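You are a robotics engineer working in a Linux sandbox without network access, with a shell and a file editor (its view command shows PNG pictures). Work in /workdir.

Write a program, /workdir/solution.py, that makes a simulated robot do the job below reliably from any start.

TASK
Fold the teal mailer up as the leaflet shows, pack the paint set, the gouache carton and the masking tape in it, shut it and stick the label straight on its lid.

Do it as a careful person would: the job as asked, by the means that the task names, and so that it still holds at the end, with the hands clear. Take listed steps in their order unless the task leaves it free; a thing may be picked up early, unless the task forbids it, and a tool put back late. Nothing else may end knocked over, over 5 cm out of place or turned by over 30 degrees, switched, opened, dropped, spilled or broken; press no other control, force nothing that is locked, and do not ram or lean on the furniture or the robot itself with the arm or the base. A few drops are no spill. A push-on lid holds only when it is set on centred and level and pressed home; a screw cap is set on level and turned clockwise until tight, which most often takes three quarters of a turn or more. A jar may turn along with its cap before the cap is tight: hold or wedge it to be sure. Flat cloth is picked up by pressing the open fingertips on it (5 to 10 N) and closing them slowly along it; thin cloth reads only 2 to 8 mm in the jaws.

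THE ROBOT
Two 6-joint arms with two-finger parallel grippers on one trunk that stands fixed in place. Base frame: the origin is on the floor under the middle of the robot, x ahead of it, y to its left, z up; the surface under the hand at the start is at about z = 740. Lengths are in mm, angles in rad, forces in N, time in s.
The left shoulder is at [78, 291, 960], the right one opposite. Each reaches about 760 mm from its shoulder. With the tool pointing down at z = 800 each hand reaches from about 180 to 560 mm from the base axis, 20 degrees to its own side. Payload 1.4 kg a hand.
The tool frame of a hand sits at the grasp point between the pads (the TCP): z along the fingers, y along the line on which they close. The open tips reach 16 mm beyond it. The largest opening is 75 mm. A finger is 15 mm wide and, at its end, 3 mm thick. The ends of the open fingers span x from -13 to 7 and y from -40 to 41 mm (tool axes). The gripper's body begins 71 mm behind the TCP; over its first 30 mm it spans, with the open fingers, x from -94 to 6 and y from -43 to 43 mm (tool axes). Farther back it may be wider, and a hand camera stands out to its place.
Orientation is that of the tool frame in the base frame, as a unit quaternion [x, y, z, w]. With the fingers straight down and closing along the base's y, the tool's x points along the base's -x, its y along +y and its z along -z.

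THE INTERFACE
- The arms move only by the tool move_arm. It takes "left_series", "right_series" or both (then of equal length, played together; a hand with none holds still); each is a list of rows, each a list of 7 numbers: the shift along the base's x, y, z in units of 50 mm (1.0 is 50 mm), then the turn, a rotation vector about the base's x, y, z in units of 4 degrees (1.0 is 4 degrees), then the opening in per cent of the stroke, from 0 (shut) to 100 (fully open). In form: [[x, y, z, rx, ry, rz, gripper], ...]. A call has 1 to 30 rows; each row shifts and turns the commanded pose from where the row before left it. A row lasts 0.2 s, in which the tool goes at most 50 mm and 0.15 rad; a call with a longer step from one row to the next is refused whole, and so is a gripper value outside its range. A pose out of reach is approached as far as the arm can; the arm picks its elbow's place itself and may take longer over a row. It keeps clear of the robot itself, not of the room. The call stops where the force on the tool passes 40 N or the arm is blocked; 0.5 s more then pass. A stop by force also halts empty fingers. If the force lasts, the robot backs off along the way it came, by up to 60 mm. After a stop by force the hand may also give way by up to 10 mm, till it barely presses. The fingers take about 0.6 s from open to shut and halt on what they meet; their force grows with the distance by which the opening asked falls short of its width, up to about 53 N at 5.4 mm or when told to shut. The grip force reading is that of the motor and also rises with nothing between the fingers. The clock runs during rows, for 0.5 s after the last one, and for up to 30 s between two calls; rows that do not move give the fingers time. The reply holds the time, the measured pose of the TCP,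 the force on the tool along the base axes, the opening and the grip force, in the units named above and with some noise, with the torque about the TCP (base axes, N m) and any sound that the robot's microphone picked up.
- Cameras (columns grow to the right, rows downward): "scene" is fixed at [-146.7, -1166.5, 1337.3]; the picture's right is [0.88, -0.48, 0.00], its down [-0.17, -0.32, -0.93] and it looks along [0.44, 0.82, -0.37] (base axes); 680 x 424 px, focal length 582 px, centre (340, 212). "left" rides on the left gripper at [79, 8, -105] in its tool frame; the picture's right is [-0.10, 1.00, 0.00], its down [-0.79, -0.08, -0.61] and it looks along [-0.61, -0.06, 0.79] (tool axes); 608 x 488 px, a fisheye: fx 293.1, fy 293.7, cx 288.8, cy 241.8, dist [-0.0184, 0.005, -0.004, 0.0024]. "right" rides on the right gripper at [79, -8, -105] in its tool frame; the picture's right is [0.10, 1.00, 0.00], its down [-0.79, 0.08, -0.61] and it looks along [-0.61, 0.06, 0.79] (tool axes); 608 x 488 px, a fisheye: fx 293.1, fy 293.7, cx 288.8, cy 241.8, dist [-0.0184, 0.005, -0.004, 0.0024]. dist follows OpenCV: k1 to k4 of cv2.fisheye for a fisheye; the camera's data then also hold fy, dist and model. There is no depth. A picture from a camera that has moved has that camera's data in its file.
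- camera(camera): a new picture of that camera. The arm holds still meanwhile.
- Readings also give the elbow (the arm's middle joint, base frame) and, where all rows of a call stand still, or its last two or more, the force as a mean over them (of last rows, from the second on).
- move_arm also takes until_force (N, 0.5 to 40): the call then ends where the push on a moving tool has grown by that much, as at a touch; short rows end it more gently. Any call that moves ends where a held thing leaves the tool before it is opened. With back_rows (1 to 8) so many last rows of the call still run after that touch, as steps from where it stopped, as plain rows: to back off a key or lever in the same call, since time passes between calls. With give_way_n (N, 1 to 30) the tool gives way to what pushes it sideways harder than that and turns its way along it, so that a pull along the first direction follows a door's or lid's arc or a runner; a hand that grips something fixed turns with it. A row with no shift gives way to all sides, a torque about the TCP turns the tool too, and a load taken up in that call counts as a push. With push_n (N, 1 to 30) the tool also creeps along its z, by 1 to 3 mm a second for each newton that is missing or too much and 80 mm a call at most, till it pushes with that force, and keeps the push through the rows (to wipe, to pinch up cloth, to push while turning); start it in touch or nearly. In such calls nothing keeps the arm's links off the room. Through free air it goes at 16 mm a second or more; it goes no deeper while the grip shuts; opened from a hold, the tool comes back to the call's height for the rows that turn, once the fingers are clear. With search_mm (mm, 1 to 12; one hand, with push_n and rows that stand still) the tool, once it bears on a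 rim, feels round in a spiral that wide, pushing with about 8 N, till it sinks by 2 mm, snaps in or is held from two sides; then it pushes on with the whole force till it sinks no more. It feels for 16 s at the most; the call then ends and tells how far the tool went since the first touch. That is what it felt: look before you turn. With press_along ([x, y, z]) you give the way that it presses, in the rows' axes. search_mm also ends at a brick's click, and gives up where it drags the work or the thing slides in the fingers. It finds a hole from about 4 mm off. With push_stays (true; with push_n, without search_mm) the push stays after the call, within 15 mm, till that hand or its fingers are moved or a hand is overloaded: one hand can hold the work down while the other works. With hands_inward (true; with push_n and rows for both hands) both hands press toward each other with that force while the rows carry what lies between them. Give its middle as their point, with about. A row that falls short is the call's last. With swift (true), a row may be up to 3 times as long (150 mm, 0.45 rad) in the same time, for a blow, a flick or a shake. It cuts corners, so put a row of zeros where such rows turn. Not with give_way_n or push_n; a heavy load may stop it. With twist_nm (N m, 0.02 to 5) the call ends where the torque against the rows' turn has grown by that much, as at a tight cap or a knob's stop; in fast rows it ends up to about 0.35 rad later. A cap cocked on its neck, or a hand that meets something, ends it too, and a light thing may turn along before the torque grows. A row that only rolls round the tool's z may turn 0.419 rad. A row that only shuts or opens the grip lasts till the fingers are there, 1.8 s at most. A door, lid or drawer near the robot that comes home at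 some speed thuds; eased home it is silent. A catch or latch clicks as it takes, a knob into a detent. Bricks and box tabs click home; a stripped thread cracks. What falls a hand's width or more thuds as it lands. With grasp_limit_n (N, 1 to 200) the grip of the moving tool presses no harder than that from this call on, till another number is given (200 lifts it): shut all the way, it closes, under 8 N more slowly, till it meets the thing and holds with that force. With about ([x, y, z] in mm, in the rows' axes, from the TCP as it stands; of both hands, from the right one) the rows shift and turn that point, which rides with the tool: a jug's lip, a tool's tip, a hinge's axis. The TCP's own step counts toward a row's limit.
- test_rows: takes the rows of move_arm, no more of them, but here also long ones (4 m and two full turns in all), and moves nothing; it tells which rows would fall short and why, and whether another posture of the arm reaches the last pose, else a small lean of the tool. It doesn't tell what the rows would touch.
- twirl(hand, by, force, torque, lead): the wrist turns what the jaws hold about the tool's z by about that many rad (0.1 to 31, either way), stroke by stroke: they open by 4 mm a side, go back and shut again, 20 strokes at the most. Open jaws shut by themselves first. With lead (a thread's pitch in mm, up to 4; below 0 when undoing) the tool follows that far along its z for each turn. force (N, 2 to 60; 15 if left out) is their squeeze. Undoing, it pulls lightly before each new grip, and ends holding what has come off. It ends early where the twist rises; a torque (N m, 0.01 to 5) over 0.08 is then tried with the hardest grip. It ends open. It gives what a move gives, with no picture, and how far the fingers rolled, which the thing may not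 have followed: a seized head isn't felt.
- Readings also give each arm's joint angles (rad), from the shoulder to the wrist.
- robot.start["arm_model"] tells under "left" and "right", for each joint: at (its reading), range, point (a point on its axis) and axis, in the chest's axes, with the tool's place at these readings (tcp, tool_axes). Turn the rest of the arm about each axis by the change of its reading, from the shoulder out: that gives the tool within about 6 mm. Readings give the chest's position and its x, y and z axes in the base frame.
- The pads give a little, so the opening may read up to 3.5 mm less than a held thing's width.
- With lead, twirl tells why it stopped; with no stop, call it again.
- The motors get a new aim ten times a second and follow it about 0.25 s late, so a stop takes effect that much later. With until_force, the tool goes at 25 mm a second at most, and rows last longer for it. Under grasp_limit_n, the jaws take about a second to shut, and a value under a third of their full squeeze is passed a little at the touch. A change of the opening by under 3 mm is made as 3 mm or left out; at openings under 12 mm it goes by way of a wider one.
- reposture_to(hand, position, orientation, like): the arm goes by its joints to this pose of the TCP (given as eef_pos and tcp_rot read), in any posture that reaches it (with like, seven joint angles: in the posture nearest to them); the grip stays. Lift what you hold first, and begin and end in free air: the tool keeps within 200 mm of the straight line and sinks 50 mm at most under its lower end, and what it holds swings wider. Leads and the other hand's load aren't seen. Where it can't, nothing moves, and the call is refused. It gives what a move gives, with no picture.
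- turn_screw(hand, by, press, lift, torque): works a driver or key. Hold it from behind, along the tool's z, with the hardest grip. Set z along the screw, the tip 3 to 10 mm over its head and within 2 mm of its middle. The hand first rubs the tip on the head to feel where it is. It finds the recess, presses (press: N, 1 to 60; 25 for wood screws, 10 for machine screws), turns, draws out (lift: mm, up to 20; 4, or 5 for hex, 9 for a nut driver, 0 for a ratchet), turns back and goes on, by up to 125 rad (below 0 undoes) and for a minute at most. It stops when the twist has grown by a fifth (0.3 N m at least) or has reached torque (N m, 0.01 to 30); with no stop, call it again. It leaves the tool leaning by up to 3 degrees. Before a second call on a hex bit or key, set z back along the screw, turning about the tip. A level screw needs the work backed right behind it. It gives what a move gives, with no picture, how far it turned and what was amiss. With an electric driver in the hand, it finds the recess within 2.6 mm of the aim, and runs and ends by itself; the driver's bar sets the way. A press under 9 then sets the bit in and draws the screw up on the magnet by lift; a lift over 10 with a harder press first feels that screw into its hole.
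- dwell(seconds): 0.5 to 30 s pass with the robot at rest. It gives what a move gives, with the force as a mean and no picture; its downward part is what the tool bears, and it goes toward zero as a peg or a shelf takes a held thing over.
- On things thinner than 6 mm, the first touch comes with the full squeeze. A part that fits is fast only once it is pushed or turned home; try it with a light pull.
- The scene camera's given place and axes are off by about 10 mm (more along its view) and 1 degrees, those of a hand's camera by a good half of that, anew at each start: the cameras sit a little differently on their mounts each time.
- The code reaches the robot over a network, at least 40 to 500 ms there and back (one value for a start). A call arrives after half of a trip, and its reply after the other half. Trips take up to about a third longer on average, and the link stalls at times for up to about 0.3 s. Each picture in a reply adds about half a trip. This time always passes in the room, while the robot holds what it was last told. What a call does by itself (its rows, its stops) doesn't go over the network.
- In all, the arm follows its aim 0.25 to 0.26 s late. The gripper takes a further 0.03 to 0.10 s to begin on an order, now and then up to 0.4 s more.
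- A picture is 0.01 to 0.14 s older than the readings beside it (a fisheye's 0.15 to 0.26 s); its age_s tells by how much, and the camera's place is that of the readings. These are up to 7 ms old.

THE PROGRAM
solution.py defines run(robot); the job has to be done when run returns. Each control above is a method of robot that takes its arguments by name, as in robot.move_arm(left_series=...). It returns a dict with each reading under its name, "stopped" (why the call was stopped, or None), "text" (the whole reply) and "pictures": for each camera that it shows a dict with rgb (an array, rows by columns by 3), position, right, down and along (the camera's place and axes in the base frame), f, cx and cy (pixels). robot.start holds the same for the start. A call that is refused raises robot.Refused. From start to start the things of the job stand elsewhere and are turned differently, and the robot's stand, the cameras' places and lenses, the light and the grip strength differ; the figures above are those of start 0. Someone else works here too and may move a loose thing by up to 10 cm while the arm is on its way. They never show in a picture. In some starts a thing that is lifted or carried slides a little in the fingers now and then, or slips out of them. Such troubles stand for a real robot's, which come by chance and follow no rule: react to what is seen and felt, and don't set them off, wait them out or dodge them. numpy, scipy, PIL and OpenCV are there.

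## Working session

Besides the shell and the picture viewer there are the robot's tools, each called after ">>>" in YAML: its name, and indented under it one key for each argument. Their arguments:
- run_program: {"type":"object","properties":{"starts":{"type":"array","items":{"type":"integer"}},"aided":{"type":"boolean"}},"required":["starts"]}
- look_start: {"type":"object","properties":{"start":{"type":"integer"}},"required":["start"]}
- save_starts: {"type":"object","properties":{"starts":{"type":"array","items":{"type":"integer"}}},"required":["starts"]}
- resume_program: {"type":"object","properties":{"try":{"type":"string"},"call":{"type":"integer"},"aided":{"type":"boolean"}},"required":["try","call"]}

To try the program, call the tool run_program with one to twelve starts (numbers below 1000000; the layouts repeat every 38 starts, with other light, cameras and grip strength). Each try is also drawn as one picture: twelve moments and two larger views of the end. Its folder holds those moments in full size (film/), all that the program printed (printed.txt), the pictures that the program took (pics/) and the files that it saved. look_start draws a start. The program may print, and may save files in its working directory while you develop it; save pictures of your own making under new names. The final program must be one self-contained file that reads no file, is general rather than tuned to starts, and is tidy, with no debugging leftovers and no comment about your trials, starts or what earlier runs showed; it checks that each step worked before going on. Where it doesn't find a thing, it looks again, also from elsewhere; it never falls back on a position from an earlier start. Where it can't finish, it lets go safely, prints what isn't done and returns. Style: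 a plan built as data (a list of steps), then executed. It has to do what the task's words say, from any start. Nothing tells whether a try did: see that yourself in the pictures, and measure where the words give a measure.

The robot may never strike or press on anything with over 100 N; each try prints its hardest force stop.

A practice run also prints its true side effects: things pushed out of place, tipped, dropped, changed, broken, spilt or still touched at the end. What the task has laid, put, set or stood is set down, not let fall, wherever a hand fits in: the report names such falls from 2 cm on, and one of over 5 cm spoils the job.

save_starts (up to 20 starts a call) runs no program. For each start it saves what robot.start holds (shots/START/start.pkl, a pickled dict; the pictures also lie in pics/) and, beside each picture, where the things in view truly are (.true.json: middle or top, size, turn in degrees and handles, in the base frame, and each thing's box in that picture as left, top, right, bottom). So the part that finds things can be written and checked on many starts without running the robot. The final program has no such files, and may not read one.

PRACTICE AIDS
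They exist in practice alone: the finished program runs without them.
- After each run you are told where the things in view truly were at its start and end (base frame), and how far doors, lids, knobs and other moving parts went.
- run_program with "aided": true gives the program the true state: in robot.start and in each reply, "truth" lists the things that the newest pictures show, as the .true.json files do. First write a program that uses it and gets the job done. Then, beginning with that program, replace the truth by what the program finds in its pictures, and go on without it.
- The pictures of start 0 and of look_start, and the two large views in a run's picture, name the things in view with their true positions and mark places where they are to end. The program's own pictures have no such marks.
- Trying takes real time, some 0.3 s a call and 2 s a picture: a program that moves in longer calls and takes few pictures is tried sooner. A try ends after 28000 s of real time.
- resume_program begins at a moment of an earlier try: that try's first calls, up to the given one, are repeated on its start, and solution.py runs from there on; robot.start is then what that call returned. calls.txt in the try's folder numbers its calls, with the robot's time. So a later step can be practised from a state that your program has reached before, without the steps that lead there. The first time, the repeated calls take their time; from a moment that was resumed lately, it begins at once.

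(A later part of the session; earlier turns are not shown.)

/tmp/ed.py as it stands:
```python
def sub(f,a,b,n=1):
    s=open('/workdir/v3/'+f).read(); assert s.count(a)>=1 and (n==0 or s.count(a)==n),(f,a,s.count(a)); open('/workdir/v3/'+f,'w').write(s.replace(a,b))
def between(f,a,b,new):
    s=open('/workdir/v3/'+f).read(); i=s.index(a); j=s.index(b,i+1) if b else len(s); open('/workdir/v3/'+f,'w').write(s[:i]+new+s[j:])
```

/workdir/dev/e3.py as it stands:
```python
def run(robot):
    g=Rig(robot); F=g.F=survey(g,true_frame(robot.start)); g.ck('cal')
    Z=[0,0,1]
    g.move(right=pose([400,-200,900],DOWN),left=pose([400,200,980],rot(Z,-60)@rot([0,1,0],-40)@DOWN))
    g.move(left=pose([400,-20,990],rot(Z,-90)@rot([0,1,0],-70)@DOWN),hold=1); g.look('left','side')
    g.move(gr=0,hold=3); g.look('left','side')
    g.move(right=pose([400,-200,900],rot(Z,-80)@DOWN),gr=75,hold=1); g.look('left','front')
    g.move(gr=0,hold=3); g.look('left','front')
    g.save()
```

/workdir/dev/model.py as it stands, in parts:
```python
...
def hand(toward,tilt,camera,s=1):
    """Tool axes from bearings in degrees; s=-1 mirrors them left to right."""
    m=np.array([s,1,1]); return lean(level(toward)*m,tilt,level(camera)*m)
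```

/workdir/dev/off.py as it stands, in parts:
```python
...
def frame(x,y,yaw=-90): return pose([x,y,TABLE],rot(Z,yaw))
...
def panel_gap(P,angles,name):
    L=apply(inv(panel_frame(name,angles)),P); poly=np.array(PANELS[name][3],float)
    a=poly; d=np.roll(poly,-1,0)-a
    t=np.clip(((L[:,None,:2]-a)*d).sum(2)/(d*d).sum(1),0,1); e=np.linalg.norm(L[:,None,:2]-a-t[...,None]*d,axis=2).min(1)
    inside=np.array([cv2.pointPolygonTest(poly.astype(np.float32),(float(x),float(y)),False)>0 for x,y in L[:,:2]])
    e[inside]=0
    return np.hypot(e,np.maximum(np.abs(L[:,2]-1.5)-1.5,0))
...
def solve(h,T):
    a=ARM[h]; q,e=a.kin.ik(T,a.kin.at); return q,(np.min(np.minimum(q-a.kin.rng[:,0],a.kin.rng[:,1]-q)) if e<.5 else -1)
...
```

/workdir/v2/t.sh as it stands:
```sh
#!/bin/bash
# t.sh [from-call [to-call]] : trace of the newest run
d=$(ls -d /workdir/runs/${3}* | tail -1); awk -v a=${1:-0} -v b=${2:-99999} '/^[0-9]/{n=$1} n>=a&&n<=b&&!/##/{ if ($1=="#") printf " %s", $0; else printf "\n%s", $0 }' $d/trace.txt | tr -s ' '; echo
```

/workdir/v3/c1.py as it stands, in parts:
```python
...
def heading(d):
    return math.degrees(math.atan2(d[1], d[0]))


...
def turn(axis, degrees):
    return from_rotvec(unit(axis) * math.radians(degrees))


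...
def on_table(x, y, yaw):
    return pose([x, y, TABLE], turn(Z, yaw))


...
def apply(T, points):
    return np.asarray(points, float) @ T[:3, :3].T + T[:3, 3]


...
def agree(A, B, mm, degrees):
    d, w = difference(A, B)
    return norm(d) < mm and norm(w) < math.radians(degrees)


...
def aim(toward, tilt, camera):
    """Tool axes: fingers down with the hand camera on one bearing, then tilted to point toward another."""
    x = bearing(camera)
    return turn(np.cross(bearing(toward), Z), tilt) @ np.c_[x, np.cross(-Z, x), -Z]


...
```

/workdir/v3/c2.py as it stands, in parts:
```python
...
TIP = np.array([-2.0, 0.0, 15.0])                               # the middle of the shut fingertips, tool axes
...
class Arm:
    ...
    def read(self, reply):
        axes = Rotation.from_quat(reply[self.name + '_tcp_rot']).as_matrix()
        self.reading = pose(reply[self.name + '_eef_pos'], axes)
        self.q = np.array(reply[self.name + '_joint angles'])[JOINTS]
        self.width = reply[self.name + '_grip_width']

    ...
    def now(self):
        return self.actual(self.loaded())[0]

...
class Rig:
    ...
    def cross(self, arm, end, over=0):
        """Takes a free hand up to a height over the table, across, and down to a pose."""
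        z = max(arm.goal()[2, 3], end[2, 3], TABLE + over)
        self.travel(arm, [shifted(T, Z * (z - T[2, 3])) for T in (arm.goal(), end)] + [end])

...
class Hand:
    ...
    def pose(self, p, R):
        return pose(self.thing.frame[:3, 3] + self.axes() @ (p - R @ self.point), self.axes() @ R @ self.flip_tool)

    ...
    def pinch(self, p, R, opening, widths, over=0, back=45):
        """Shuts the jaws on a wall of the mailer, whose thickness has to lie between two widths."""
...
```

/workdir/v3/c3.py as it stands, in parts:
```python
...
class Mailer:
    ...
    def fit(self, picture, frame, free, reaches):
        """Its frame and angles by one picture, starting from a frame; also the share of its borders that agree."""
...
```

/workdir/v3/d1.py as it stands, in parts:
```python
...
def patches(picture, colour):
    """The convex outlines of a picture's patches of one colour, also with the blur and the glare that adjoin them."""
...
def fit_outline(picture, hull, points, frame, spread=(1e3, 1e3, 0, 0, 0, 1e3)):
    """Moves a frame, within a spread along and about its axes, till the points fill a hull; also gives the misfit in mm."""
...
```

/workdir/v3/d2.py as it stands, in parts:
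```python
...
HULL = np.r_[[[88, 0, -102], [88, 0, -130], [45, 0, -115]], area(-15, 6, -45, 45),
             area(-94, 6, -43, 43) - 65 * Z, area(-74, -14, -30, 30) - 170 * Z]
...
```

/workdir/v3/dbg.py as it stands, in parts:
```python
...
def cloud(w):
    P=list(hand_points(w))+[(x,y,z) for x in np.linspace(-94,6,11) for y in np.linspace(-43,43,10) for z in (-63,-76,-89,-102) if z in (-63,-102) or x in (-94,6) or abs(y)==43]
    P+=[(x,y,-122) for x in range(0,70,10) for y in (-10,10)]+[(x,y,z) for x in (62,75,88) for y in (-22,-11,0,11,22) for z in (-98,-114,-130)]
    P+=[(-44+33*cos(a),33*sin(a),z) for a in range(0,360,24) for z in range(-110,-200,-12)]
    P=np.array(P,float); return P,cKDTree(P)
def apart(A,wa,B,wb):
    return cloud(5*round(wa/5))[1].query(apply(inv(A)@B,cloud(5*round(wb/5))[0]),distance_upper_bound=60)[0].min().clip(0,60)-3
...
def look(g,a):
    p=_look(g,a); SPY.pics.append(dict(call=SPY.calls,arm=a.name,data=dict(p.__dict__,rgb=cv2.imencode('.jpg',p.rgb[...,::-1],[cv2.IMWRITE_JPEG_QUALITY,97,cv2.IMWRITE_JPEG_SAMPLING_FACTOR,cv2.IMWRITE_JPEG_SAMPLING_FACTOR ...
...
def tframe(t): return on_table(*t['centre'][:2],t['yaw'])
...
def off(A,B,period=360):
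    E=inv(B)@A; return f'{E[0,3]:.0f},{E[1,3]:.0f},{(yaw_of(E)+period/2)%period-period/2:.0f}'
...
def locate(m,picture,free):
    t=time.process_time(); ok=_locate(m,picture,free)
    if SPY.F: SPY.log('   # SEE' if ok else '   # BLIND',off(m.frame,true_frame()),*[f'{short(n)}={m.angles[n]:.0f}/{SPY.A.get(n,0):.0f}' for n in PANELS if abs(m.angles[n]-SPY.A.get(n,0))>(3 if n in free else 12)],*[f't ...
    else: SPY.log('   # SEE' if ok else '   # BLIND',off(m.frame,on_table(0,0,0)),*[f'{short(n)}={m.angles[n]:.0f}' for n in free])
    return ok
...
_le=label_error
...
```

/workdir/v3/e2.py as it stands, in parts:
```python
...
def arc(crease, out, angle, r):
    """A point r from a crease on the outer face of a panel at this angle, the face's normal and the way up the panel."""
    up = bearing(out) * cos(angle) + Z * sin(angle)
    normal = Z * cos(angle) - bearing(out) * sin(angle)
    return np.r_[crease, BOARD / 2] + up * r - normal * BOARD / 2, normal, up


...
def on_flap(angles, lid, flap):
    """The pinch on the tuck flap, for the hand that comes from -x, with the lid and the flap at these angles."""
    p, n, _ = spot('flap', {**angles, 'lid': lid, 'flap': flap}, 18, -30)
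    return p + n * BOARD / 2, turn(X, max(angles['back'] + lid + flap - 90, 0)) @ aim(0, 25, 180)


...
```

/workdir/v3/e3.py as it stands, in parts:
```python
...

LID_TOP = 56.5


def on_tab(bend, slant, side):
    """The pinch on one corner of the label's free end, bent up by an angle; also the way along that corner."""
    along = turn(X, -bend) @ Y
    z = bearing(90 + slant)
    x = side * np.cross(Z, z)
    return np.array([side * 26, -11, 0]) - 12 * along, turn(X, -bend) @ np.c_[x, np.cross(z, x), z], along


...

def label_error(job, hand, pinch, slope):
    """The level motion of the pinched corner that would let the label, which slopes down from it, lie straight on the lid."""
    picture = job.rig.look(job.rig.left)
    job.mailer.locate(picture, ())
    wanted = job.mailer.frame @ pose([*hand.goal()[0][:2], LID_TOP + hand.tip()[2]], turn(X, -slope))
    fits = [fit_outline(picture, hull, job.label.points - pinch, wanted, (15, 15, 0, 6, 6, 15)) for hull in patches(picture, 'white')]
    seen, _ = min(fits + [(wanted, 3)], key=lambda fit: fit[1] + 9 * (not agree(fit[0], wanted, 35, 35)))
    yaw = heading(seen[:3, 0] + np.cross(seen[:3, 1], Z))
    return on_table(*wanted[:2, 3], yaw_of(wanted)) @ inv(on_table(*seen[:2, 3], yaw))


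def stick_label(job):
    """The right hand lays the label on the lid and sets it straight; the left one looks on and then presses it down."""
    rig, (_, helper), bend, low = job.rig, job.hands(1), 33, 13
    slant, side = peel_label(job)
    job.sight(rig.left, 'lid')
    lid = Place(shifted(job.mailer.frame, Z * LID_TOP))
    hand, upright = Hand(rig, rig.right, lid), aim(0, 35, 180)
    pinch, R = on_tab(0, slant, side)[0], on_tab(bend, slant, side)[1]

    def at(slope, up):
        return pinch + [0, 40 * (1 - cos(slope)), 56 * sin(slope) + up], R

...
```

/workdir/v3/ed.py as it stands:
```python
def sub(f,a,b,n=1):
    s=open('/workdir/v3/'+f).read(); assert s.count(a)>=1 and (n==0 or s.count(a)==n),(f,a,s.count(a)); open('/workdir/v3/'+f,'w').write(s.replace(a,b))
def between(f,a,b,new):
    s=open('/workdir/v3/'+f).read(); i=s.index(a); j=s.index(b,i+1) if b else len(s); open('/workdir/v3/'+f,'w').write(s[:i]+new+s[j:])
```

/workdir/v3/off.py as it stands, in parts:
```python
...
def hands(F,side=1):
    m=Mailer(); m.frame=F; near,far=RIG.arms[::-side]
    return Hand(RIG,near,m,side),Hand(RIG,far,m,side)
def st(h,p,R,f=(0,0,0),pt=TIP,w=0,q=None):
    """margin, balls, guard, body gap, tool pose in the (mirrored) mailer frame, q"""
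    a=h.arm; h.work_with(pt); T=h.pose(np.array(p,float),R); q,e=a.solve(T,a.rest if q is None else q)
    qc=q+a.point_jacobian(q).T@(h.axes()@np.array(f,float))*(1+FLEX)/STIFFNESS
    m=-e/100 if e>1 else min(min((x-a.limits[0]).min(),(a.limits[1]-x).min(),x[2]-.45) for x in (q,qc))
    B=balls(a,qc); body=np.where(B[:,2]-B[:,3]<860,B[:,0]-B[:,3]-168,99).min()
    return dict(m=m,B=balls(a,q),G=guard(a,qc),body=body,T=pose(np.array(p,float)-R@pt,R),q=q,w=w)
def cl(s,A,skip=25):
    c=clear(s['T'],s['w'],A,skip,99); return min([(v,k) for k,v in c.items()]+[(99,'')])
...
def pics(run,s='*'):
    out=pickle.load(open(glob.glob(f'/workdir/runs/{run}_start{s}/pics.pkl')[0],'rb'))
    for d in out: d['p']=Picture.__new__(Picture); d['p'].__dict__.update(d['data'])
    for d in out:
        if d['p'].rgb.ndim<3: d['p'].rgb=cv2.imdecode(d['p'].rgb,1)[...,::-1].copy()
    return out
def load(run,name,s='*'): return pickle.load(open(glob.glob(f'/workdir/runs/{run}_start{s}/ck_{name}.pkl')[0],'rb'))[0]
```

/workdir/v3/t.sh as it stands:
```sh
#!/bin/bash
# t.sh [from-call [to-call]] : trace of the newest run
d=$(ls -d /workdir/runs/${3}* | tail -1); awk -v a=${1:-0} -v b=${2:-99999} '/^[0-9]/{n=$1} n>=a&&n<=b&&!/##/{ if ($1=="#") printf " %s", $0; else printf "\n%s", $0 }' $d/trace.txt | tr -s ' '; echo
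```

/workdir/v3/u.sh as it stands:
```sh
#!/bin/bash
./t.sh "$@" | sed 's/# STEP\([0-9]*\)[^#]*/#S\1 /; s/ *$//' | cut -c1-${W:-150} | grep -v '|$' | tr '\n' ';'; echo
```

View /tmp/m.png

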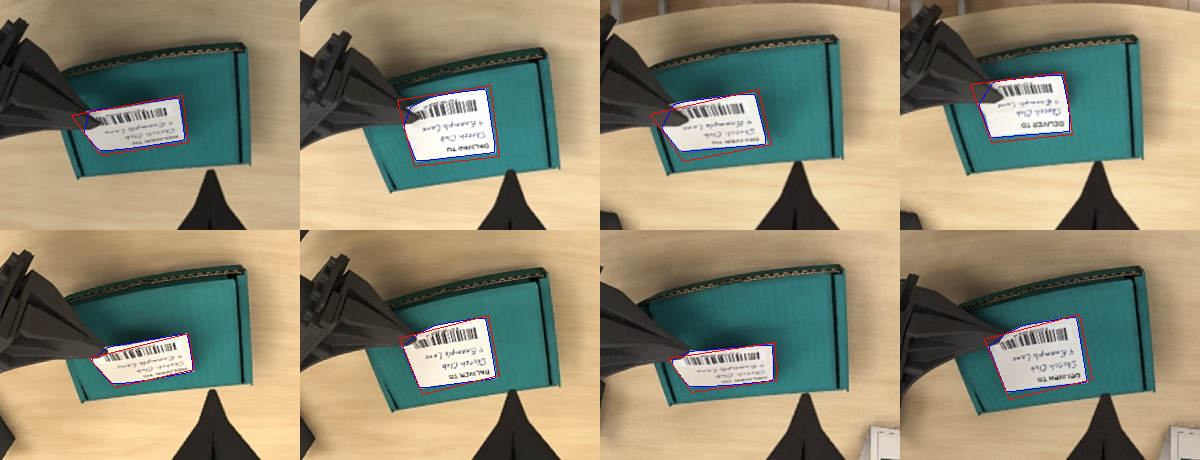

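```bash
cd /workdir/v3 && sed -i 's|${3}\* . tail -1)|${3}* \| head -1)|' t.sh && sed -i 's|^d=$(ls -d /workdir/runs/${3}\* . head -1);|d=$(ls -d /workdir/runs/${3:-*} \| tail -1);|' t.sh && python3 - <<'EOF'
from ed import *
between('e3.py','def label_error','def stick_label','''def label_error(job, side, slope, ahead):
    """The level motion that would let the held label, once flat, lie straight and this far ahead of the lid's middle."""
    picture, tip = job.rig.look(job.rig.left), apply(job.rig.right.now(), TIP)
    job.mailer.locate(picture, ())
    shown = np.array([(-40, -33, 0), (-40, 33, 0), (40, 33, 0), (40, -24, 0), (20, -33, 0)]) * [side, 1, 1]
    expected = pose(tip, job.mailer.frame[:3, :3] @ turn(X, -slope)) @ pose(-on_tab(0, 0, side)[0])
    fits = [fit_outline(picture, hull, shown, expected, (15, 15, 0, 6, 6, 15)) for hull in patches(picture, 'white')]
    seen, _ = min(fits + [(expected, 5)], key=lambda fit: fit[1] + 9 * (not agree(fit[0], expected, 35, 35)))
    flat = on_table(*tip[:2], heading(seen[:3, 0] + np.cross(seen[:3, 1], Z))) @ pose(apply(inv(seen), tip) * [-1, -1, 0])
    return job.mailer.frame @ pose(ahead * Y) @ inv(flat)


''')
sub('e3.py','label_error(job, hand, pinch, slope)','label_error(job, side, slope, at(slope, up)[0][1] - pinch[1])')
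EOF
cat > /tmp/t.py <<'EOF'
exec(open('/workdir/v3/off.py').read())
for s in (1,5,7,22,25,33,4,6,26):
    P=pics(149,s); job=load(149,'21.0',s); print(s,end=': ')
    D=[d for d in P if d['arm']=='left' and 'label' in d['things'] and abs(d['things']['label']['centre'][1])<60 and d['things']['label']['centre'][2]>803]
    for d in D:
        job.mailer.frame=d['frame']; job.rig.look=lambda a:d['p']; job.rig.right.now=lambda:d['tools']['right'][0]
        hover=apply(d['tools']['right'][0],TIP)[2]>835
        E=_le(job,1,33 if hover else 13,0); print('Hh'[not hover],off(inv(E)@job.mailer.frame,job.mailer.frame),'/',off(tframe(d['things']['label']),tframe(d['F']),180),end='; ')
    print()
EOF
python3 /tmp/t.py
```

```text
1: Traceback (most recent call last):
  File "/tmp/t.py", line 8, in <module>
    E=_le(job,1,33 if hover else 13,0); print('Hh'[not hover],off(inv(E)@job.mailer.frame,job.mailer.frame),'/',off(tframe(d['things']['label']),tframe(d['F']),180),end='; ')
  File "/workdir/v3/e3.py", line 154, in label_error
    job.mailer.locate(picture, ())
    ~~~~~~~~~~~~~~~~~^^^^^^^^^^^^^
  File "/workdir/v3/dbg.py", line 153, in locate
    if SPY.F: SPY.log('   # SEE' if ok else '   # BLIND',off(m.frame,true_frame()),*[f'{short(n)}={m.angles[n]:.0f}/{SPY.A.get(n,0):.0f}' for n in PANELS if abs(m.angles[n]-SPY.A.get(n,0))>(3 if n in free else 12)],*[f't{time.process_time()-t:.1f}']*(time.process_time()-t>1))
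       ^^^^^
AttributeError: 'NoneType' object has no attribute 'F'
```

```bash
cd /workdir/v3 && sed -i '1a Mailer.locate=_locate' /tmp/t.py && python3 /tmp/t.py; W=125 ./u.sh 514 560 '149_start3 #' 2>&1 | head -c 200; cat t.sh | tail -1 | cut -c1-80
```

```text
1: H 1,2,-5 / 4,1,-2; H -2,-6,-1 / 3,-5,1; H 0,0,0 / 6,0,1; h 2,-0,-3 / 5,0,-3; h -2,0,1 / 0,2,0; 
5: H -4,5,-3 / -1,4,0; H 0,-5,-1 / 5,-4,1; H 1,0,-1 / 5,1,1; h 3,-1,-3 / 6,1,-3; h 3,-1,-3 / 5,1,-3; 
7: H 2,4,-1 / 6,5,0; H -2,-5,-1 / 3,-4,1; H 2,1,-2 / 7,1,0; h 4,0,-4 / 7,2,-4; h -2,-0,1 / 1,3,0; 
22: H -2,1,-4 / 3,4,-1; H -3,-7,-1 / 2,-5,1; H 1,-2,0 / 6,0,2; h 4,-1,-1 / 7,0,-1; 
25: H 1,2,-2 / 4,2,1; H -0,1,-2 / 4,1,1; h 1,-1,-3 / 4,1,-2; h 1,-1,-3 / 4,1,-2; 
33: H 1,2,-6 / 5,1,-2; H -3,-3,1 / 3,-1,3; H 1,-2,-1 / 7,-2,2; h 2,-3,-3 / 6,-2,-2; h -0,1,-0 / 3,3,1; 
4: H 5,8,-8 / 8,7,-5; H -2,-4,-2 / 2,-2,2; H 1,-2,-2 / 5,0,2; h 2,-1,-3 / 5,1,-3; h 2,-1,-3 / 6,2,-3; 
6: H -2,-13,-4 / 2,-9,-1; h 1,-11,-4 / 3,-9,-4; h -0,-11,-5 / 3,-9,-3; 
26: H 8,-8,-4 / 10,-8,-4; h 8,-11,-4 / 10,-10,-4; 
ls: cannot access '#': No such file or directory
;514 L -233,-22,108 e-3,-2,-0 w55 | # SEE -1,2,-0 li=-29/-25 fl=88/70 # SPY maski 6,4,-0 #S20 # SEE -1,2,-0 li=-29/-25 fl=88/7;518 R 74,121,189 e-2,1,0d=$(ls -d /workdir/runs/${3:-*} | tail -1); awk -v a=${1:-0} -v b=${2:-99999} '/
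```

```bash
cd /workdir/v3 && python3 - <<'EOF'
from ed import *
sub('e3.py','job.mailer.frame @ pose(ahead * Y) @ inv(flat)','job.mailer.frame @ pose(ahead * Y + LABEL_DROOP) @ inv(flat)')
sub('e3.py','LID_TOP = 56.5\n','LID_TOP = 56.5\nLABEL_DROOP = np.array([-3.5, -2, 0])       # how far the held label seems to be displaced, because it bends\n')
EOF
W=125 ./u.sh 439 466 149_start3; echo;  W=125 ./u.sh 514 560 149_start3
```

```text
;439 R 180,-51,203 e0,1,2 w0 | # SEE -0,4,-0 fl=-0/5 #S16 # ACT 16 fold_flap # SEE -1,1,-1 fl=0/5;444 R 30,85,186 e0,1,5 w2 !fl | li=-12 fl=11 @=(387,1,741,-83,0);445 R 30,70,184 e0,-2,1 w2 !fl | fl=10 @=(389,1,742,-82,0) # SEE 1,3,-0 fl=5/10;447 L -89,-54,86 e2,0,3 w38 | fr=90 @=(389,2,741,-82,0) lBODY3;448 L -90,-25,43 e-0,3,3 w38 | li=-11 lBODY-1;449 L -90,-25,43 e0,3,3 w9 | Il=98 Tl=82 @=(389,2,742,-82,0);451 L -90,-33,45 e0,-5,5 f0,0,-8 w9 R 32,79,177 e2,-7,2 w2 !fl | Tl=83 li=-20 fl=44 @=(398,2,742,-82,0);452 R 28,109,154 e-2,-5,1 w2 !fl | li=-38 fl=85 @=(398,2,741,-82,0);453 R 29,128,128 e-1,-2,-1 w2 !fl | li=-52 fl=116 @=(400,3,741,-81,0);454 R 11,139,141 e-19,1,32 w3 !fl,li | li=-41 fl=117 @=(418,14,741,-78,0);455 R -1,137,154 e-31,-5,56 w4 !li,fl | li=-28 @=(432,24,742,-76,0);458 R 17,116,165 e-13,3,13 w2 !fl | li=-29 fl=82 @=(423,13,741,-78,0);460 R 25,117,162 e-5,4,10 w40 | li=-24 fl=70;461 R 60,65,195 e0,1,2 w40 | ba=89 @=(423,13,742,-78,0);462 R 179,-50,203 e-0,3,1 w0 | @=(422,13,741,-79,0);463 L -92,-18,45 e-2,10,5 w9 | @=(416,8,742,-80,1);464 L -89,-19,46 e1,9,6 w36 | Il=96 @=(416,8,741,-80,0);466 L -193,-29,199 e-2,-1,-2 w0 | #S17 # ACT 17 pack gouache carton;

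;514 L -233,-22,108 e-3,-2,-0 w55 | # SEE -1,2,-0 li=-29/-25 fl=88/70 # SPY maski 6,4,-0 #S20 # SEE -1,2,-0 li=-29/-25 fl=88/7;518 R 74,121,189 e-2,1,0 w0 | fl=69;523 R 19,21,129 e-1,11,9 f-0,-1,-1 w0 !li,fl | fr=90 li=28;524 R 19,25,121 e-1,18,14 w0 | ba=91 @=(415,7,741,-77,0);525 R 18,21,116 e-2,13,9 f-0,-1,-2 w0 | li=34 @=(415,7,741,-78,0);526 R 18,12,109 e-2,5,2 f-1,-2,-3 w0 | li=45 @=(415,6,741,-78,0);527 R 19,8,106 e-1,1,-1 f-0,-2,-3 w0 | li=48 @=(415,5,741,-78,0);528 R 19,5,104 e-1,5,5 f-0,-2,-2 w0 | li=52 fl=70;533 L 3,-86,95 e-7,-6,-5 w0 | li=46 fl=50 @=(395,0,741,-85,0);534 L 8,-60,94 e-2,-3,2 w0 R 20,9,103 e-0,10,6 w0 !li,fl | li=32 fl=74;536 L 9,-59,90 e-1,-3,-2 f2,2,-3 w0 R 19,8,103 e-1,9,6 f-0,-1,-1 w0 !li,fl | fl=77 @=(395,-1,741,-85,0);537 L 9,-58,91 e-1,-1,-2 f2,3,-3 w0 R 19,9,103 e-1,9,6 f-1,-2,-2 w0 !li,fl | li=31;538 L 10,-54,81 e-0,-4,-2 f2,3,-2 w0 R 18,11,100 e-2,13,6 f-1,-2,-3 w0 !li,fl | fl=90 @=(395,-1,741,-86,0);539 L 9,-52,81 e-1,-3,-2 f2,3,-3 w0 R 18,11,100 e-2,13,6 f-1,-3,-3 w0 !li,fl | li=30 fl=92 @=(394,-1,741,-86,0) GAP22/10;540 L 9,-53,80 e-1,-3,-3 f2,4,-2 w0 R 18,9,101 e-2,12,6 f-1,-4,-4 w0 !li,fl | li=29 fl=94 @=(392,-1,741,-87,0) GAP22/4;541 L 8,-51,81 e-2,-1,-2 f2,4,-2 w0 R 18,8,100 e-2,11,6 f-0,-5,-4 w0 !li,fl | li=28 fl=96 @=(389,-1,741,-88,0) GAP22/4;542 L 9,-52,74 e-1,-2,-0 f2,4,-2 w0 R 18,6,98 e-2,12,9 f-0,-6,-5 w0 !li,fl | li=29 fl=103 @=(387,-2,741,-88,0) GAP19/5;543 L 9,-52,72 e-1,-2,-2 f3,5,-3 w0 R 19,5,96 e-1,10,7 f-0,-6,-5 w0 !li,fl | fl=106 @=(384,-2,741,-89,0) GAP19/9;544 L 9,-49,73 e-1,1,-1 f3,5,-3 w0 R 19,6,97 e-1,11,8 f-1,-6,-6 w0 !li,fl | li=28 fl=108 GAP19/8;545 L 9,-48,74 e-1,1,-1 f3,5,-2 w0 R 19,6,97 e-1,12,8 f-1,-6,-6 w0 !li,fl | GAP19/7;546 L 9,-51,69 e-1,0,1 f2,4,-2 w0 R 18,8,93 e-2,16,10 f-1,-5,-6 w0 !li,fl | li=30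 GAP19/7;547 L 9,-51,69 e-1,1,1 f3,5,-3 w0 R 19,7,92 e-1,16,9 f-1,-5,-6 w0 !li,fl | fl=109 GAP19/7;548 L 10,-52,67 e-0,-1,-1 f3,5,-3 w0 R 19,5,91 e-1,14,8 f-1,-5,-6 w0 !li,fl | fl=111 @=(382,-2,741,-89,0) GAP19/7;549 L 9,-52,67 e-1,-0,-1 f3,5,-3 w0 R 19,5,91 e-1,14,8 f-1,-5,-6 w0 !li,fl | GAP19/6;550 L 11,-52,67 e1,2,2 f3,4,-2 w0 R 20,2,84 e-0,13,8 f-1,-5,-6 w0 !li,fl | li=25 fl=116 @=(372,-4,741,-89,0) GAP18/4;551 L 14,-55,68 e4,-1,3 f3,4,-2 w0 R 22,-4,76 e2,6,-1 f-1,-5,-6 w0 !li,fl | li=20 fl=117 @=(362,-5,741,-89,0) GAP18/5;552 L 8,-80,75 e-2,-1,2 w0 | Tr=83 Wl=99 li=19 fl=83 @=(344,-7,742,-91,0);553 L -18,-105,109 e-3,-1,0 w0 | li=20 fl=66 @=(325,-5,741,-96,0);554 R 27,-31,47 e7,-8,-11 f0,-0,-3 w0 !fl,Wr,li | li=19 @=(323,-4,741,-96,0);555 R 37,-42,32 e17,-19,-26 f-0,-0,-7 w0 !fl,Wr | ba=90;556 R 43,-44,26 e23,-21,-32 f-0,-0,-12 w0 !fl,Wr,fr | li=21 @=(323,-5,741,-96,0);559 L -196,-10,204 e-3,-0,3 w0 | ba=89 li=23 fl=58 @=(339,22,741,-107,0);560 R 174,-69,203 e0,-0,2 w0 | 441,200,-1,z75,t0 # SEE -63,-1,3 li=38/23 fl=89/58 t2.3 # ACT 20 shut_lid;
```

```bash
cd /workdir/runs; for s in 1 5 7 22 25 33 4 6 26 3; do echo -n "$s: "; sed -n '/STEP16/,/STEP17/p' 149_start$s/trace.txt | grep "^[0-9]* R" | sed -n '6,9p' | sed 's/^[0-9]* R //; s/ w[0-9]*//; s/![a-zA-Z,]* //; s/@.*//' | tr -d '|' | tr -s '\n' ';'; echo; done; python3 - <<'EOF'
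import json
for s in (1,5,7,22,25,33,4,6,26,3):
    T={t['name']:t for c in ('scene','left','right') for t in json.load(open(f'/workdir/shots/{s}/pics/000_{c}.true.json'))['things']}
    t=T.get('mailer leaflet'); print(s,t and (t['centre'],t['yaw'],t['size']))
EOF
sed -n 450,460p 149_start3/calls.txt | tr '\n' ';'
```

```text
1: 29,127,131 e-1,-4,3  fl=113 li=-50 ;27,136,111 e-3,-3,2  fl=134 li=-60 ba=86;26,138,102 e-4,-3,5  fl=148 li=-63 ;27,139,102 e-3,-3,5  ;
5: 30,127,124 e-0,-3,-5  li=-54 fl=118 ;27,134,105 e-3,-5,-4  ba=85 li=-62 fl=137 ;26,138,97 e-4,-4,0  li=-65 fl=150 ;26,139,98 e-4,-3,1  ;
7: 30,127,128 e0,-4,-0  li=-49 fl=113;29,136,111 e-1,-3,2  ba=85 li=-59 fl=133;31,140,101 e1,-1,4  li=-62 fl=148;31,140,101 e1,-2,4  ;
22: 28,128,131 e-2,-2,2  fl=112 li=-48;29,139,114 e-1,1,5  fl=132 li=-57 ba=85 ;26,142,107 e-4,1,10  fl=145 li=-59 ;27,143,108 e-3,1,10  ;
25: 29,124,125 e-1,-6,-4  fl=116 li=-53 ;27,134,105 e-3,-4,-4  ba=85 fl=136 li=-62 ;25,137,97 e-5,-4,0  fl=149 li=-64 ;25,137,99 e-5,-4,2  fl=150 ;
33: 31,129,127 e1,-2,-1  li=-51 fl=114 ;31,139,111 e1,-0,1  ba=86 li=-60 fl=134 ;30,140,101 e-0,-1,4  li=-62 fl=148 ;29,140,103 e-1,-1,5  ;
4: 29,129,130 e-1,-1,1  li=-48 fl=112;28,138,113 e-2,-1,4  ba=85 li=-57 fl=132 ;27,141,103 e-3,-0,6  li=-62 fl=147 ;28,142,104 e-2,0,7  Il=99;
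6: 27,130,132 e-3,-0,4  ba=86 li=-47 fl=111;26,141,115 e-4,2,6  li=-56 fl=132;24,144,108 e-6,2,10  ba=85 li=-60 fl=146 ;26,145,109 e-4,4,12  ba=86 ;
26: 28,129,129 e-2,-2,0  li=-49 fl=112 ;29,139,111 e-1,1,2  ba=85 li=-58 fl=133 ;26,142,105 e-4,1,7  li=-61 fl=147;26,142,105 e-4,1,7  ;
3: 29,128,128 e-1,-2,-1  li=-52 fl=116 ;11,139,141 e-19,1,32  li=-41 fl=117 ;-1,137,154 e-31,-5,56  li=-28 ;1,137,154 e-29,-4,56  ;
1 None
5 None
7 None
22 None
25 None
33 None
4 None
6 None
26 None
3 None
450 1166.6 s move_arm;451 1169.0 s move_arm;452 1170.9 s move_arm;453 1172.5 s move_arm;454 1173.8 s move_arm;455 1175.2 s move_arm;456 1182.3 s move_arm;457 1187.6 s move_arm;458 1190.2 s move_arm;459 1191.4 s move_arm;460 1193.4 s move_arm;
```

```bash
cd /workdir/runs; ls 149_start3/film | tr '\n' ' '; cd ../v3; cat > /tmp/t.py <<'EOF'
exec(open('/workdir/v3/off.py').read())
np.set_printoptions(precision=2)
for s in (1,5,7,22,25,33,4,6,26,3):
    job,_,A,F,things=pickle.load(open(f'/workdir/runs/149_start{s}/ck_17.0.pkl','rb'))
    t=things.get('mailer leaflet'); holder,hand=job.hands(-1); job.mailer.frame=on_table(412,job.stations['closing'][1,3],-82); job.mailer.angles['back']=90
    q=hand.arm.rest; o=[]
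    for b in (-8,8),(-20,45),(-40,85),(-55,115),(-65,135),(-70,150):
        q,e=hand.arm.solve(hand.pose(*on_flap(job.mailer.angles,*b)),q); o.append(q)
    print(s,t and (t['centre'],t['yaw'],t['size']),*(o[3:] if s==3 else o[-1:]),round(e,1))
T=hand.pose(*on_flap(job.mailer.angles,-65,135)); print(apply(T,HULL).min(0),apply(T,HULL).max(0),apply(T,[-44,0,-170]))
EOF
python3 /tmp/t.py
```

```text
00_0s.png 01_45s.png 02_113s.png 03_175s.png 04_256s.png 05_359s.png 06_554s.png 07_767s.png 08_946s.png 09_1107s.png 10_1363s.png 11_1583s.png 1 ([779.0, 307.0, 873.0], -89.0, [420.0, 193.0, 265.0]) [ 0.61  0.94  2.07 -1.28  1.57 -1.5 ] 0.0
5 ([732.0, 348.0, 873.0], -90.0, [420.0, 193.0, 265.0]) [ 0.6   0.94  2.08 -1.3   1.56 -1.51] 0.0
7 ([701.0, 304.0, 873.0], -93.0, [420.0, 193.0, 265.0]) [ 0.63  0.92  2.12 -1.37  1.61 -1.47] 0.0
22 ([728.0, 310.0, 873.0], -91.0, [420.0, 193.0, 265.0]) [ 0.6   0.96  2.04 -1.24  1.59 -1.55] 0.0
25 ([724.0, 215.0, 873.0], -90.0, [420.0, 193.0, 265.0]) [ 0.61  0.95  2.06 -1.27  1.57 -1.51] 0.0
33 ([627.0, 413.0, 873.0], -92.0, [420.0, 193.0, 265.0]) [ 0.62  0.94  2.07 -1.27  1.62 -1.46] 0.0
4 ([676.0, 299.0, 873.0], -89.0, [420.0, 193.0, 265.0]) [ 0.63  0.92  2.12 -1.35  1.64 -1.47] 0.0
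6 ([760.0, 210.0, 873.0], -90.0, [420.0, 193.0, 265.0]) [ 0.62  0.92  2.15 -1.42  1.62 -1.48] 0.0
26 ([790.0, 394.0, 873.0], -83.0, [420.0, 193.0, 265.0]) [ 0.62  0.92  2.15 -1.41  1.58 -1.45] 0.0
3 ([723.0, 152.0, 873.0], -90.0, [420.0, 193.0, 265.0]) [ 0.6   0.6   2.04 -0.62  1.53 -1.38] [ 0.6   0.76  2.09 -0.99  1.56 -1.45] [ 0.61  0.94  2.08 -1.31  1.59 -1.52] 0.0
[ 360.77 -164.08  810.26] [561.1   26.16 944.99] [386.52 -74.39 912.46]
```

```bash
cd /workdir/v3; sed -n 1,110p c3.py
```

```text
# ---------------------------------------------------------------- the mailer

BOARD = 3.0
SIDES = (1, -1)


def die_cut():
    """name: (parent, a point of the crease, the way from the crease to the free edge, outline), lying flat."""
    def whole(half):
        return half + [(-x, y) for x, y in half[::-1]]

    notch = [(5.5, -101.6), (9.5, -105.5), (10.9, -111)]
    panels = {
        'base': (None, None, None, whole([(93.2, -56.5), (93.2, 56.5)])),
        'front': ('base', (0, -56.5), (0, -1), whole(notch + [(89.9, -111), (89.9, -56.5)])),
        'back': ('base', (0, 56.5), (0, 1), whole([(89.9, 56.5), (89.9, 111.7)])),
        'lid': ('back', (0, 111.7), (0, 1), whole([(82, 111.7), (82, 221)])),
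        'flap': ('lid', (0, 221), (0, 1), whole([(77, 221), (77, 248), (74.5, 258), (68.5, 264), (60, 267.5)])),
    }
    ear = [(89.9, 59), (137.7, 59), (141.9, 63.5), (141.9, 93.3), (117.5, 107.3), (89.9, 109.4)]
    wing = [(82, 113), (89.9, 115.5), (103, 123), (112, 133.5), (127.5, 159.5), (127.5, 198), (82, 213.5)]
    for s in SIDES:
        for name, parent, outline in (
                ('front ear', 'front', [(x, -y) for x, y in ear]), ('back ear', 'back', ear), ('wing', 'lid', wing),
                ('outer', 'base', [(93.2, -57), (148.3, -57), (148.3, 57), (93.2, 57)]),
                ('top', ('outer', s), [(148.3, -53.8), (155.1, -53.8), (155.1, 53.8), (148.3, 53.8)]),
                ('inner', ('top', s), [(155.1, -53.8), (208, -50.4), (208, 50.4), (155.1, 53.8)])):
            panels[name, s] = (parent, (s * outline[0][0], 0), (s, 0), [(s * x, y) for x, y in outline])
    return panels


PANELS = die_cut()


def panel_pose(name, angles):
    """Carries points of the flat blank to where they lie with the creases at these angles."""
    parent, point, out, _ = PANELS[name]
    if parent is None:
        return np.eye(4)
    crease = about(np.r_[point, BOARD / 2], turn((out[1], -out[0], 0), angles.get(name, 0)))
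    return panel_pose(parent, angles) @ crease


def spot(name, angles, r, along):
    """A point r from a panel's crease on its outer face, the face's normal and the way up the panel."""
    _, point, out, _ = PANELS[name]
    P, out = panel_pose(name, angles), np.r_[out, 0]
    return apply(P, np.r_[point, 0] + out * r + np.abs(np.cross(out, Z)) * along), P[:3, 2], P[:3, :3] @ out


def hangs_on(name, crease):
    return name == crease or name is not None and hangs_on(PANELS[name][0], crease)


def flat_map():
    """The number of the panel at each half millimetre of the flat blank, and -1 beside it."""
    cells = np.full((1200, 1200), -1, np.int16)
    for k, panel in enumerate(PANELS.values()):
        cv2.fillPoly(cells, [np.int32(np.round(np.array(panel[3]) * 2 + 600))], k)
    return cells


FLAT = flat_map()


def panel_at(points):
    return FLAT[tuple(np.clip(points[..., k] * 2 + 600.5, 0, 1199).astype(int) for k in (1, 0))]


def rim(step=5.0):
    """Points round all panels of the flat blank; for each the way along the edge, the way out and the panel's number."""
    found = []
    for k, panel in enumerate(PANELS.values()):
        corners = np.c_[panel[3], np.zeros(len(panel[3]))]
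        sense = np.sign(np.cross(corners, np.roll(corners, -1, 0))[:, 2].sum())
        for a, b in zip(corners, np.roll(corners, -1, 0)):
            way, n = unit(b - a), math.ceil(norm(b - a) / step)
            found += [(a + (b - a) * t, way, np.cross(way, Z) * sense, k) for t in np.arange(1, n) / n]
    return [np.array(column) for column in zip(*found)]


RIM, RIM_WAY, RIM_OUT, RIM_PANEL = rim()
RIM_CUT = panel_at(RIM + RIM_OUT * 1.2) < 0


def panel_poses(angles):
    return np.array([panel_pose(name, angles) for name in PANELS])


def carried(poses, points):
    return np.einsum('nij,nj->ni', poses[:, :3, :3], points) + poses[:, :3, 3]


# ---------------------------------------------------------------- seeing the mailer

NEAR, FAR = (6, 3, 2), (16, 10, 6, 3, 2)        # how far off an edge is sought in each round of a fit, in pixels


def is_teal(rgb):
    r, g, b = np.moveaxis(np.asarray(rgb, np.float32), -1, 0)
    return ((g - r) / (g + r + 20) > 0.14) & (g > 0.76 * b)


def teal_votes(rgb):
    """1 for the mailer's teal, 0 for what is as dark as the robot, and -1 for all else."""
    return np.where(is_teal(rgb), 1.0, -1.0 * (rgb[..., 0] > 85))


def sight_lines(poses, eye, rays):
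    """How far each ray goes till it meets each panel; infinite where it misses."""
```

```bash
cd /workdir/runs; for d in 149_start{1,5,7,22,25,33,4,6,26,3} 145_start{0,13}; do echo -n "${d##*start}: "; grep STEP5 $d/trace.txt | grep -o "fr=[0-9]*" | tr '\n' ' '; sed -n '/STEP14/,/STEP16/p' $d/trace.txt | grep -v STEP | grep -o "W[rl]=[0-9/]*" | awk -F= '{if($1!=p){printf "%s ",$1;big=0}; p=$1; if($2+0>140)big=1; if(big)printf "%s ",$2}'; grep STEP17 $d/trace.txt | grep -o "W[rl]=[0-9]*\|fl=[0-9]*"| tr '\n' ' '; echo; done; cd ../v3; W=70 ./u.sh 420 437 149_start3
```

```text
1: fr=87 Wr 153 172 95 Wl 161 172 97 fl=89 Wr=95 Wl=97 
5: fr=90 Wr 156 172 98 97 Wl 152 172 93 Wr=97 Wl=93 fl=90 
7: fr=90 Wr 164 172 96 Wl 164 172 96 Wl=90 fl=89 Wr=96 
22: fr=87 Wr 160 172 96 95 Wl 157 172 96 95 fl=87 Wr=95 Wl=95 
25: fr=89 Wr 159 172 97 Wl 162 172 95 Wl=95 fl=90 Wr=97 
33: fr=89 Wr 158 172 98 Wl 159 172 98 Wr=98 Wl=98 fl=89 
4: fr=91 Wr 162 172 98 Wl 141 167 172 99 Wr=98 Wl=98 fl=88 
6: fr=90 Wr 157 172 98 Wl 157 172 95 Wr=98 fl=88 Wl=95 
26: fr=88 Wr 157 172 97 Wl 161 172 94 Wr=97 Wl=94 fl=88 
3: fr=89 Wr 154 172 95 Wl 158 172 100 Wr=95 Wl=100 fl=70 
0: fr=88 Wr 156 172 94 Wl 160 172 94 Wr=93 fl=88 Wl=94 
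13: fr=89 Wr 158 172 98 Wl 162 172 96 Wr=98 Wl=96 fl=89 
;423 L -119,65,124 e-0,-3,2 f0,-2,0 w0 | Wl=17;424 L -116,55,126 e-1,4,2 f1,-1,0 w0 | Wl=30;425 L -107,43,129 e-3,6,3 f2,-1,0 w0 | Wl=51;426 L -89,32,131 e1,2,5 f3,-0,0 w0 | Wl=85;427 L -75,31,131 e0,2,5 f3,0,-0 w0 | Wl=108;428 L -62,34,130 e2,-0,4 f2,1,-0 w0 | Wl=132;429 L -52,43,129 e1,-0,4 f1,2,-0 w0 | Wl=158;430 L -48,52,123 e0,-3,-0 f1,2,-0 w0 | Wl=172 fl=8;431 L -46,53,125 e2,-2,2 f1,2,-0 w0 | li=-10 @=(379,-1,742,-82,0);432 L -48,54,124 e0,-2,1 f1,3,-0 w0 | fl=9;434 L -141,21,149 e-1,1,3 w0 | Wl=100 @=(379,-1,741,-82,0);436 R 30,70,182 e2,3,-1 w2 !fl | @=(379,-1,742,-82,0);437 R 30,70,181 e2,3,-2 w40 !fl | li=-14 fl=5 @=(379,-1,741,-82,0);
```

```bash
cd /workdir/v3; W=100 ./u.sh 155 178 149_start10; echo;  W=100 ./u.sh 208 225 '149_start1/'; cd ../runs;  for d in 149_start{1,5,7,22,25,33,4,6,26,3,10}; do echo -n "${d##*start}: "; grep "STEP[56]" $d/trace.txt | grep -o "ba=[0-9]*\|@.*)" | tr '\n' ' '; echo; done
```

```text
;157 L -0,255,5 e-0,5,-0 w41 | li=7;158 L 1,64,188 e1,0,1 f-0,-1,0 w41 | fl=3 li=20 ba=73;159 L -1,243,168 e-1,0,0 w41 | fl=1 li=8 ba=33;161 L -2,91,31 e-2,1,-2 w0 !li,Wr | li=7 ba=42;162 L -1,80,40 e-1,-2,-2 f-0,-3,2 w0 | ba=60;163 L -1,73,43 e-1,3,-3 f-0,-2,2 w0 | ba=70;164 L -1,60,48 e-1,2,-1 f-0,-3,1 w0 | ba=88;165 L 2,46,50 e2,0,2 f-0,-4,-0 w0 | li=3 ba=104;166 L 3,46,42 e3,8,-3 f-0,-4,-2 w0 | li=0 ba=106;167 L 3,40,38 e3,10,-3 f-0,-6,-3 w0 | li=-12 ba=115;168 L 3,40,38 e3,10,-3 f-0,-6,-3 w0 | SHORT;169 L 3,40,38 e3,10,-3 f-0,-6,-3 w0 | GAP34/4 STOP the left arm is held back by the robot itselfrow ;170 L 5,49,37 e2,8,-1 w0 | li=-2 ba=106;172 L 1,77,79 e-1,2,-2 w0 !fl | fl=-1 li=-1 ba=78;173 L -137,286,206 e-2,1,1 w0 | ba=60;175 R 3,-20,10 e0,0,1 w0 | li=1;

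;208 L 2,62,186 e2,-2,-1 f-0,-1,0 w41 | fl=3 li=31 ba=65;209 L 1,242,165 e1,-2,-2 w41 | fl=1 li=13 ba=28;211 L 1,93,26 e1,3,-7 w0 !li,Wr | li=12 ba=35;212 L 0,82,36 e0,1,-5 f-0,-3,2 w0 | ba=54;213 L -0,72,41 e-0,2,-5 f-0,-3,2 w0 | ba=70;214 L 3,57,50 e3,-1,2 f-0,-4,1 w0 | ba=91;215 L 5,48,49 e5,2,1 f-0,-4,0 w0 | li=6 ba=102;216 L 3,46,42 e3,8,-3 f-0,-4,-1 w0 | li=1 ba=106;217 L 3,38,38 e3,7,-3 f-0,-6,-3 w0 | li=-16 ba=119;218 L 3,34,36 e3,9,-1 f-0,-7,-4 w0 | li=-25 ba=126;219 L 3,29,32 e3,8,-1 f-0,-9,-7 w0 | li=-37 ba=136 BEr=-2 BEl=-2 GAP34/9;220 L 3,27,31 e3,6,-2 f-0,-11,-8 w0 | li=-40 ba=138 BEr=-6 BEl=-6 GAP34/4;221 L 3,28,30 e3,6,-3 f-0,-12,-8 w0 | ba=139 BEr=-8 BEl=-8 GAP34/3;222 L 4,27,31 e4,6,-2 f-0,-12,-8 w0 | GAP34/3;223 L 4,27,31 e4,6,-2 f-0,-12,-8 w0 | GAP34/3;224 L -0,260,67 e-0,0,-3 w0 | li=-21 ba=78 BEr=-1 BEl=-1 GAP34/8;225 R 1,-41,112 e1,1,1 w0 | fl=-2;
1: @=(398,-27,742,-1,0) ba=78 @=(398,-27,741,-1,0) 
5: @=(395,-35,741,-3,0) ba=76 @=(395,-35,741,-3,0) 
7: @=(389,-25,742,-2,0) ba=72 @=(389,-25,741,-2,0) 
22: @=(395,-32,742,-2,0) ba=77 @=(395,-32,741,-2,0) 
25: @=(402,-28,741,-2,0) ba=75 @=(402,-28,741,-2,0) 
33: @=(398,23,741,0,0) ba=76 @=(398,23,741,0,0) 
4: @=(377,-11,742,-2,0) ba=72 @=(377,-11,741,-2,0) 
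6: @=(390,-26,741,-1,0) ba=76 @=(390,-26,741,-1,0) 
26: @=(402,-37,742,-2,0) ba=75 @=(402,-37,742,-2,0) 
3: @=(400,-32,742,-1,0) ba=76 @=(400,-32,741,-1,0) 
10: @=(403,44,741,0,0) 
```

```bash
cd /workdir/v3; cat > /tmp/t.py <<'EOF'
exec(open('/workdir/v3/off.py').read())
A={'front':88,('front ear',1):-38,('front ear',-1):-38}
def test(Rh,Rp,ph=(0,-21,3),xp=0,bias=0,show=False,fh=(0,3,-20)):
    out=[]
    for x,y in (398,-30),(403,44),(377,-11),(425,-60):
        holder,hand=hands(on_table(x,y,0),1)
        H=st(holder,ph,Rh,fh); p,n,up=arc((xp,56.5),90,138,47); P=st(hand,p,Rp,13*n-13*bias*up)
        D=norm(H['G'][:,None,:3]-P['G'][None,:,:3],axis=2)-H['G'][:,None,3]-P['G'][None,:,3]
        out.append((D.min(),H['m'],P['m'],H['body'],P['body'],apart(H['T'],0,P['T'],0)))
        if show: print(np.unravel_index(D.argmin(),D.shape),round(D.min()))
    # lid angle at which the lid touches the holder with the wall at 138
    pts=apply(H['T'],cloud(0)[0]); li=next((l for l in range(-70,10,2) if min(panel_gap(pts,{**A,'back':138,'lid':l},k).min() for k in ('lid','flap',('wing',1),('wing',-1)))<2),10)
    return np.min(out,0).round(2).tolist(),li,cl(H,A,15),cl(P,{**A,'back':138,'lid':li},25)
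print(test(aim(90,11,180),aim(270,40,180),show=True))
print('bias',test(aim(90,11,180),aim(270,40,180),bias=.3))
for t in (46,52): print('tilt',t,test(aim(90,11,180),aim(270,t,180)))
for t,y in ((16,-17),(20,-14),(16,-21),(25,-10)): print('hold',t,y,test(aim(90,t,180),aim(270,46,180),(0,y,3)))
for c in (135,225,270): print('cam',c,test(aim(90,11,c),aim(270,46,180)))
for s in (15,30): print('side',s,test(turn(X,11)@aim(0,s,180),aim(270,46,180)))
print('f',test(aim(90,11,180),aim(270,46,180),fh=(0,0,-20)))
EOF
python3 /tmp/t.py
```

```text
(np.int64(2), np.int64(0)) 11
(np.int64(14), np.int64(6)) 15
(np.int64(2), np.int64(0)) 14
(np.int64(2), np.int64(0)) 6
([6.37, 0.76, 0.87, 93.99, 100.71, 34.29], -40, (7, 'fr'), (21, 'li'))
bias ([30.02, 0.76, 0.87, 93.99, 95.85, 34.29], -40, (7, 'fr'), (21, 'li'))
tilt 46 ([11.6, 0.76, 0.76, 93.99, 99.46, 36.35], -40, (7, 'fr'), (23, 'li'))
tilt 52 ([16.21, 0.76, 0.66, 93.99, 98.4, 36.59], -40, (7, 'fr'), (25, 'li'))
hold 16 -17 ([18.12, 0.86, 0.76, 91.22, 99.46, 35.14], -36, (5, 'fr'), (24, 'li'))
hold 20 -14 ([23.13, 0.92, 0.76, 89.07, 99.46, 34.18], -34, (3, 'fr'), (25, 'li'))
hold 16 -21 ([21.78, 0.87, 0.76, 91.37, 99.46, 39.12], -32, (2, 'fr'), (25, 'li'))
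hold 25 -10 ([28.63, 0.99, 0.76, 86.49, 99.46, 32.53], -30, (0, 'fr'), (26, 'li'))
cam 135 ([26.0, 0.66, 0.76, 109.89, 99.46, 33.9], -62, (0, 'fr'), (11, 'Wr'))
cam 225 ([-0.75, 0.7, 0.76, 117.66, 99.46, 0.18], -70, (8, 'fr'), (0, 'Wr'))
cam 270 ([10.43, 0.78, 0.76, 139.26, 99.46, -0.85], -70, (17, 'table'), (0, 'Wr'))
side 15 ([41.09, 1.09, 0.76, 44.47, 99.46, 36.17], -40, (6, 'fr'), (23, 'li'))
side 30 ([36.95, 0.84, 0.76, 1.14, 99.46, 36.38], -42, (3, 'fr'), (22, 'li'))
f ([25.17, 0.76, 0.76, 91.17, 99.46, 36.35], -40, (7, 'fr'), (23, 'li'))
```

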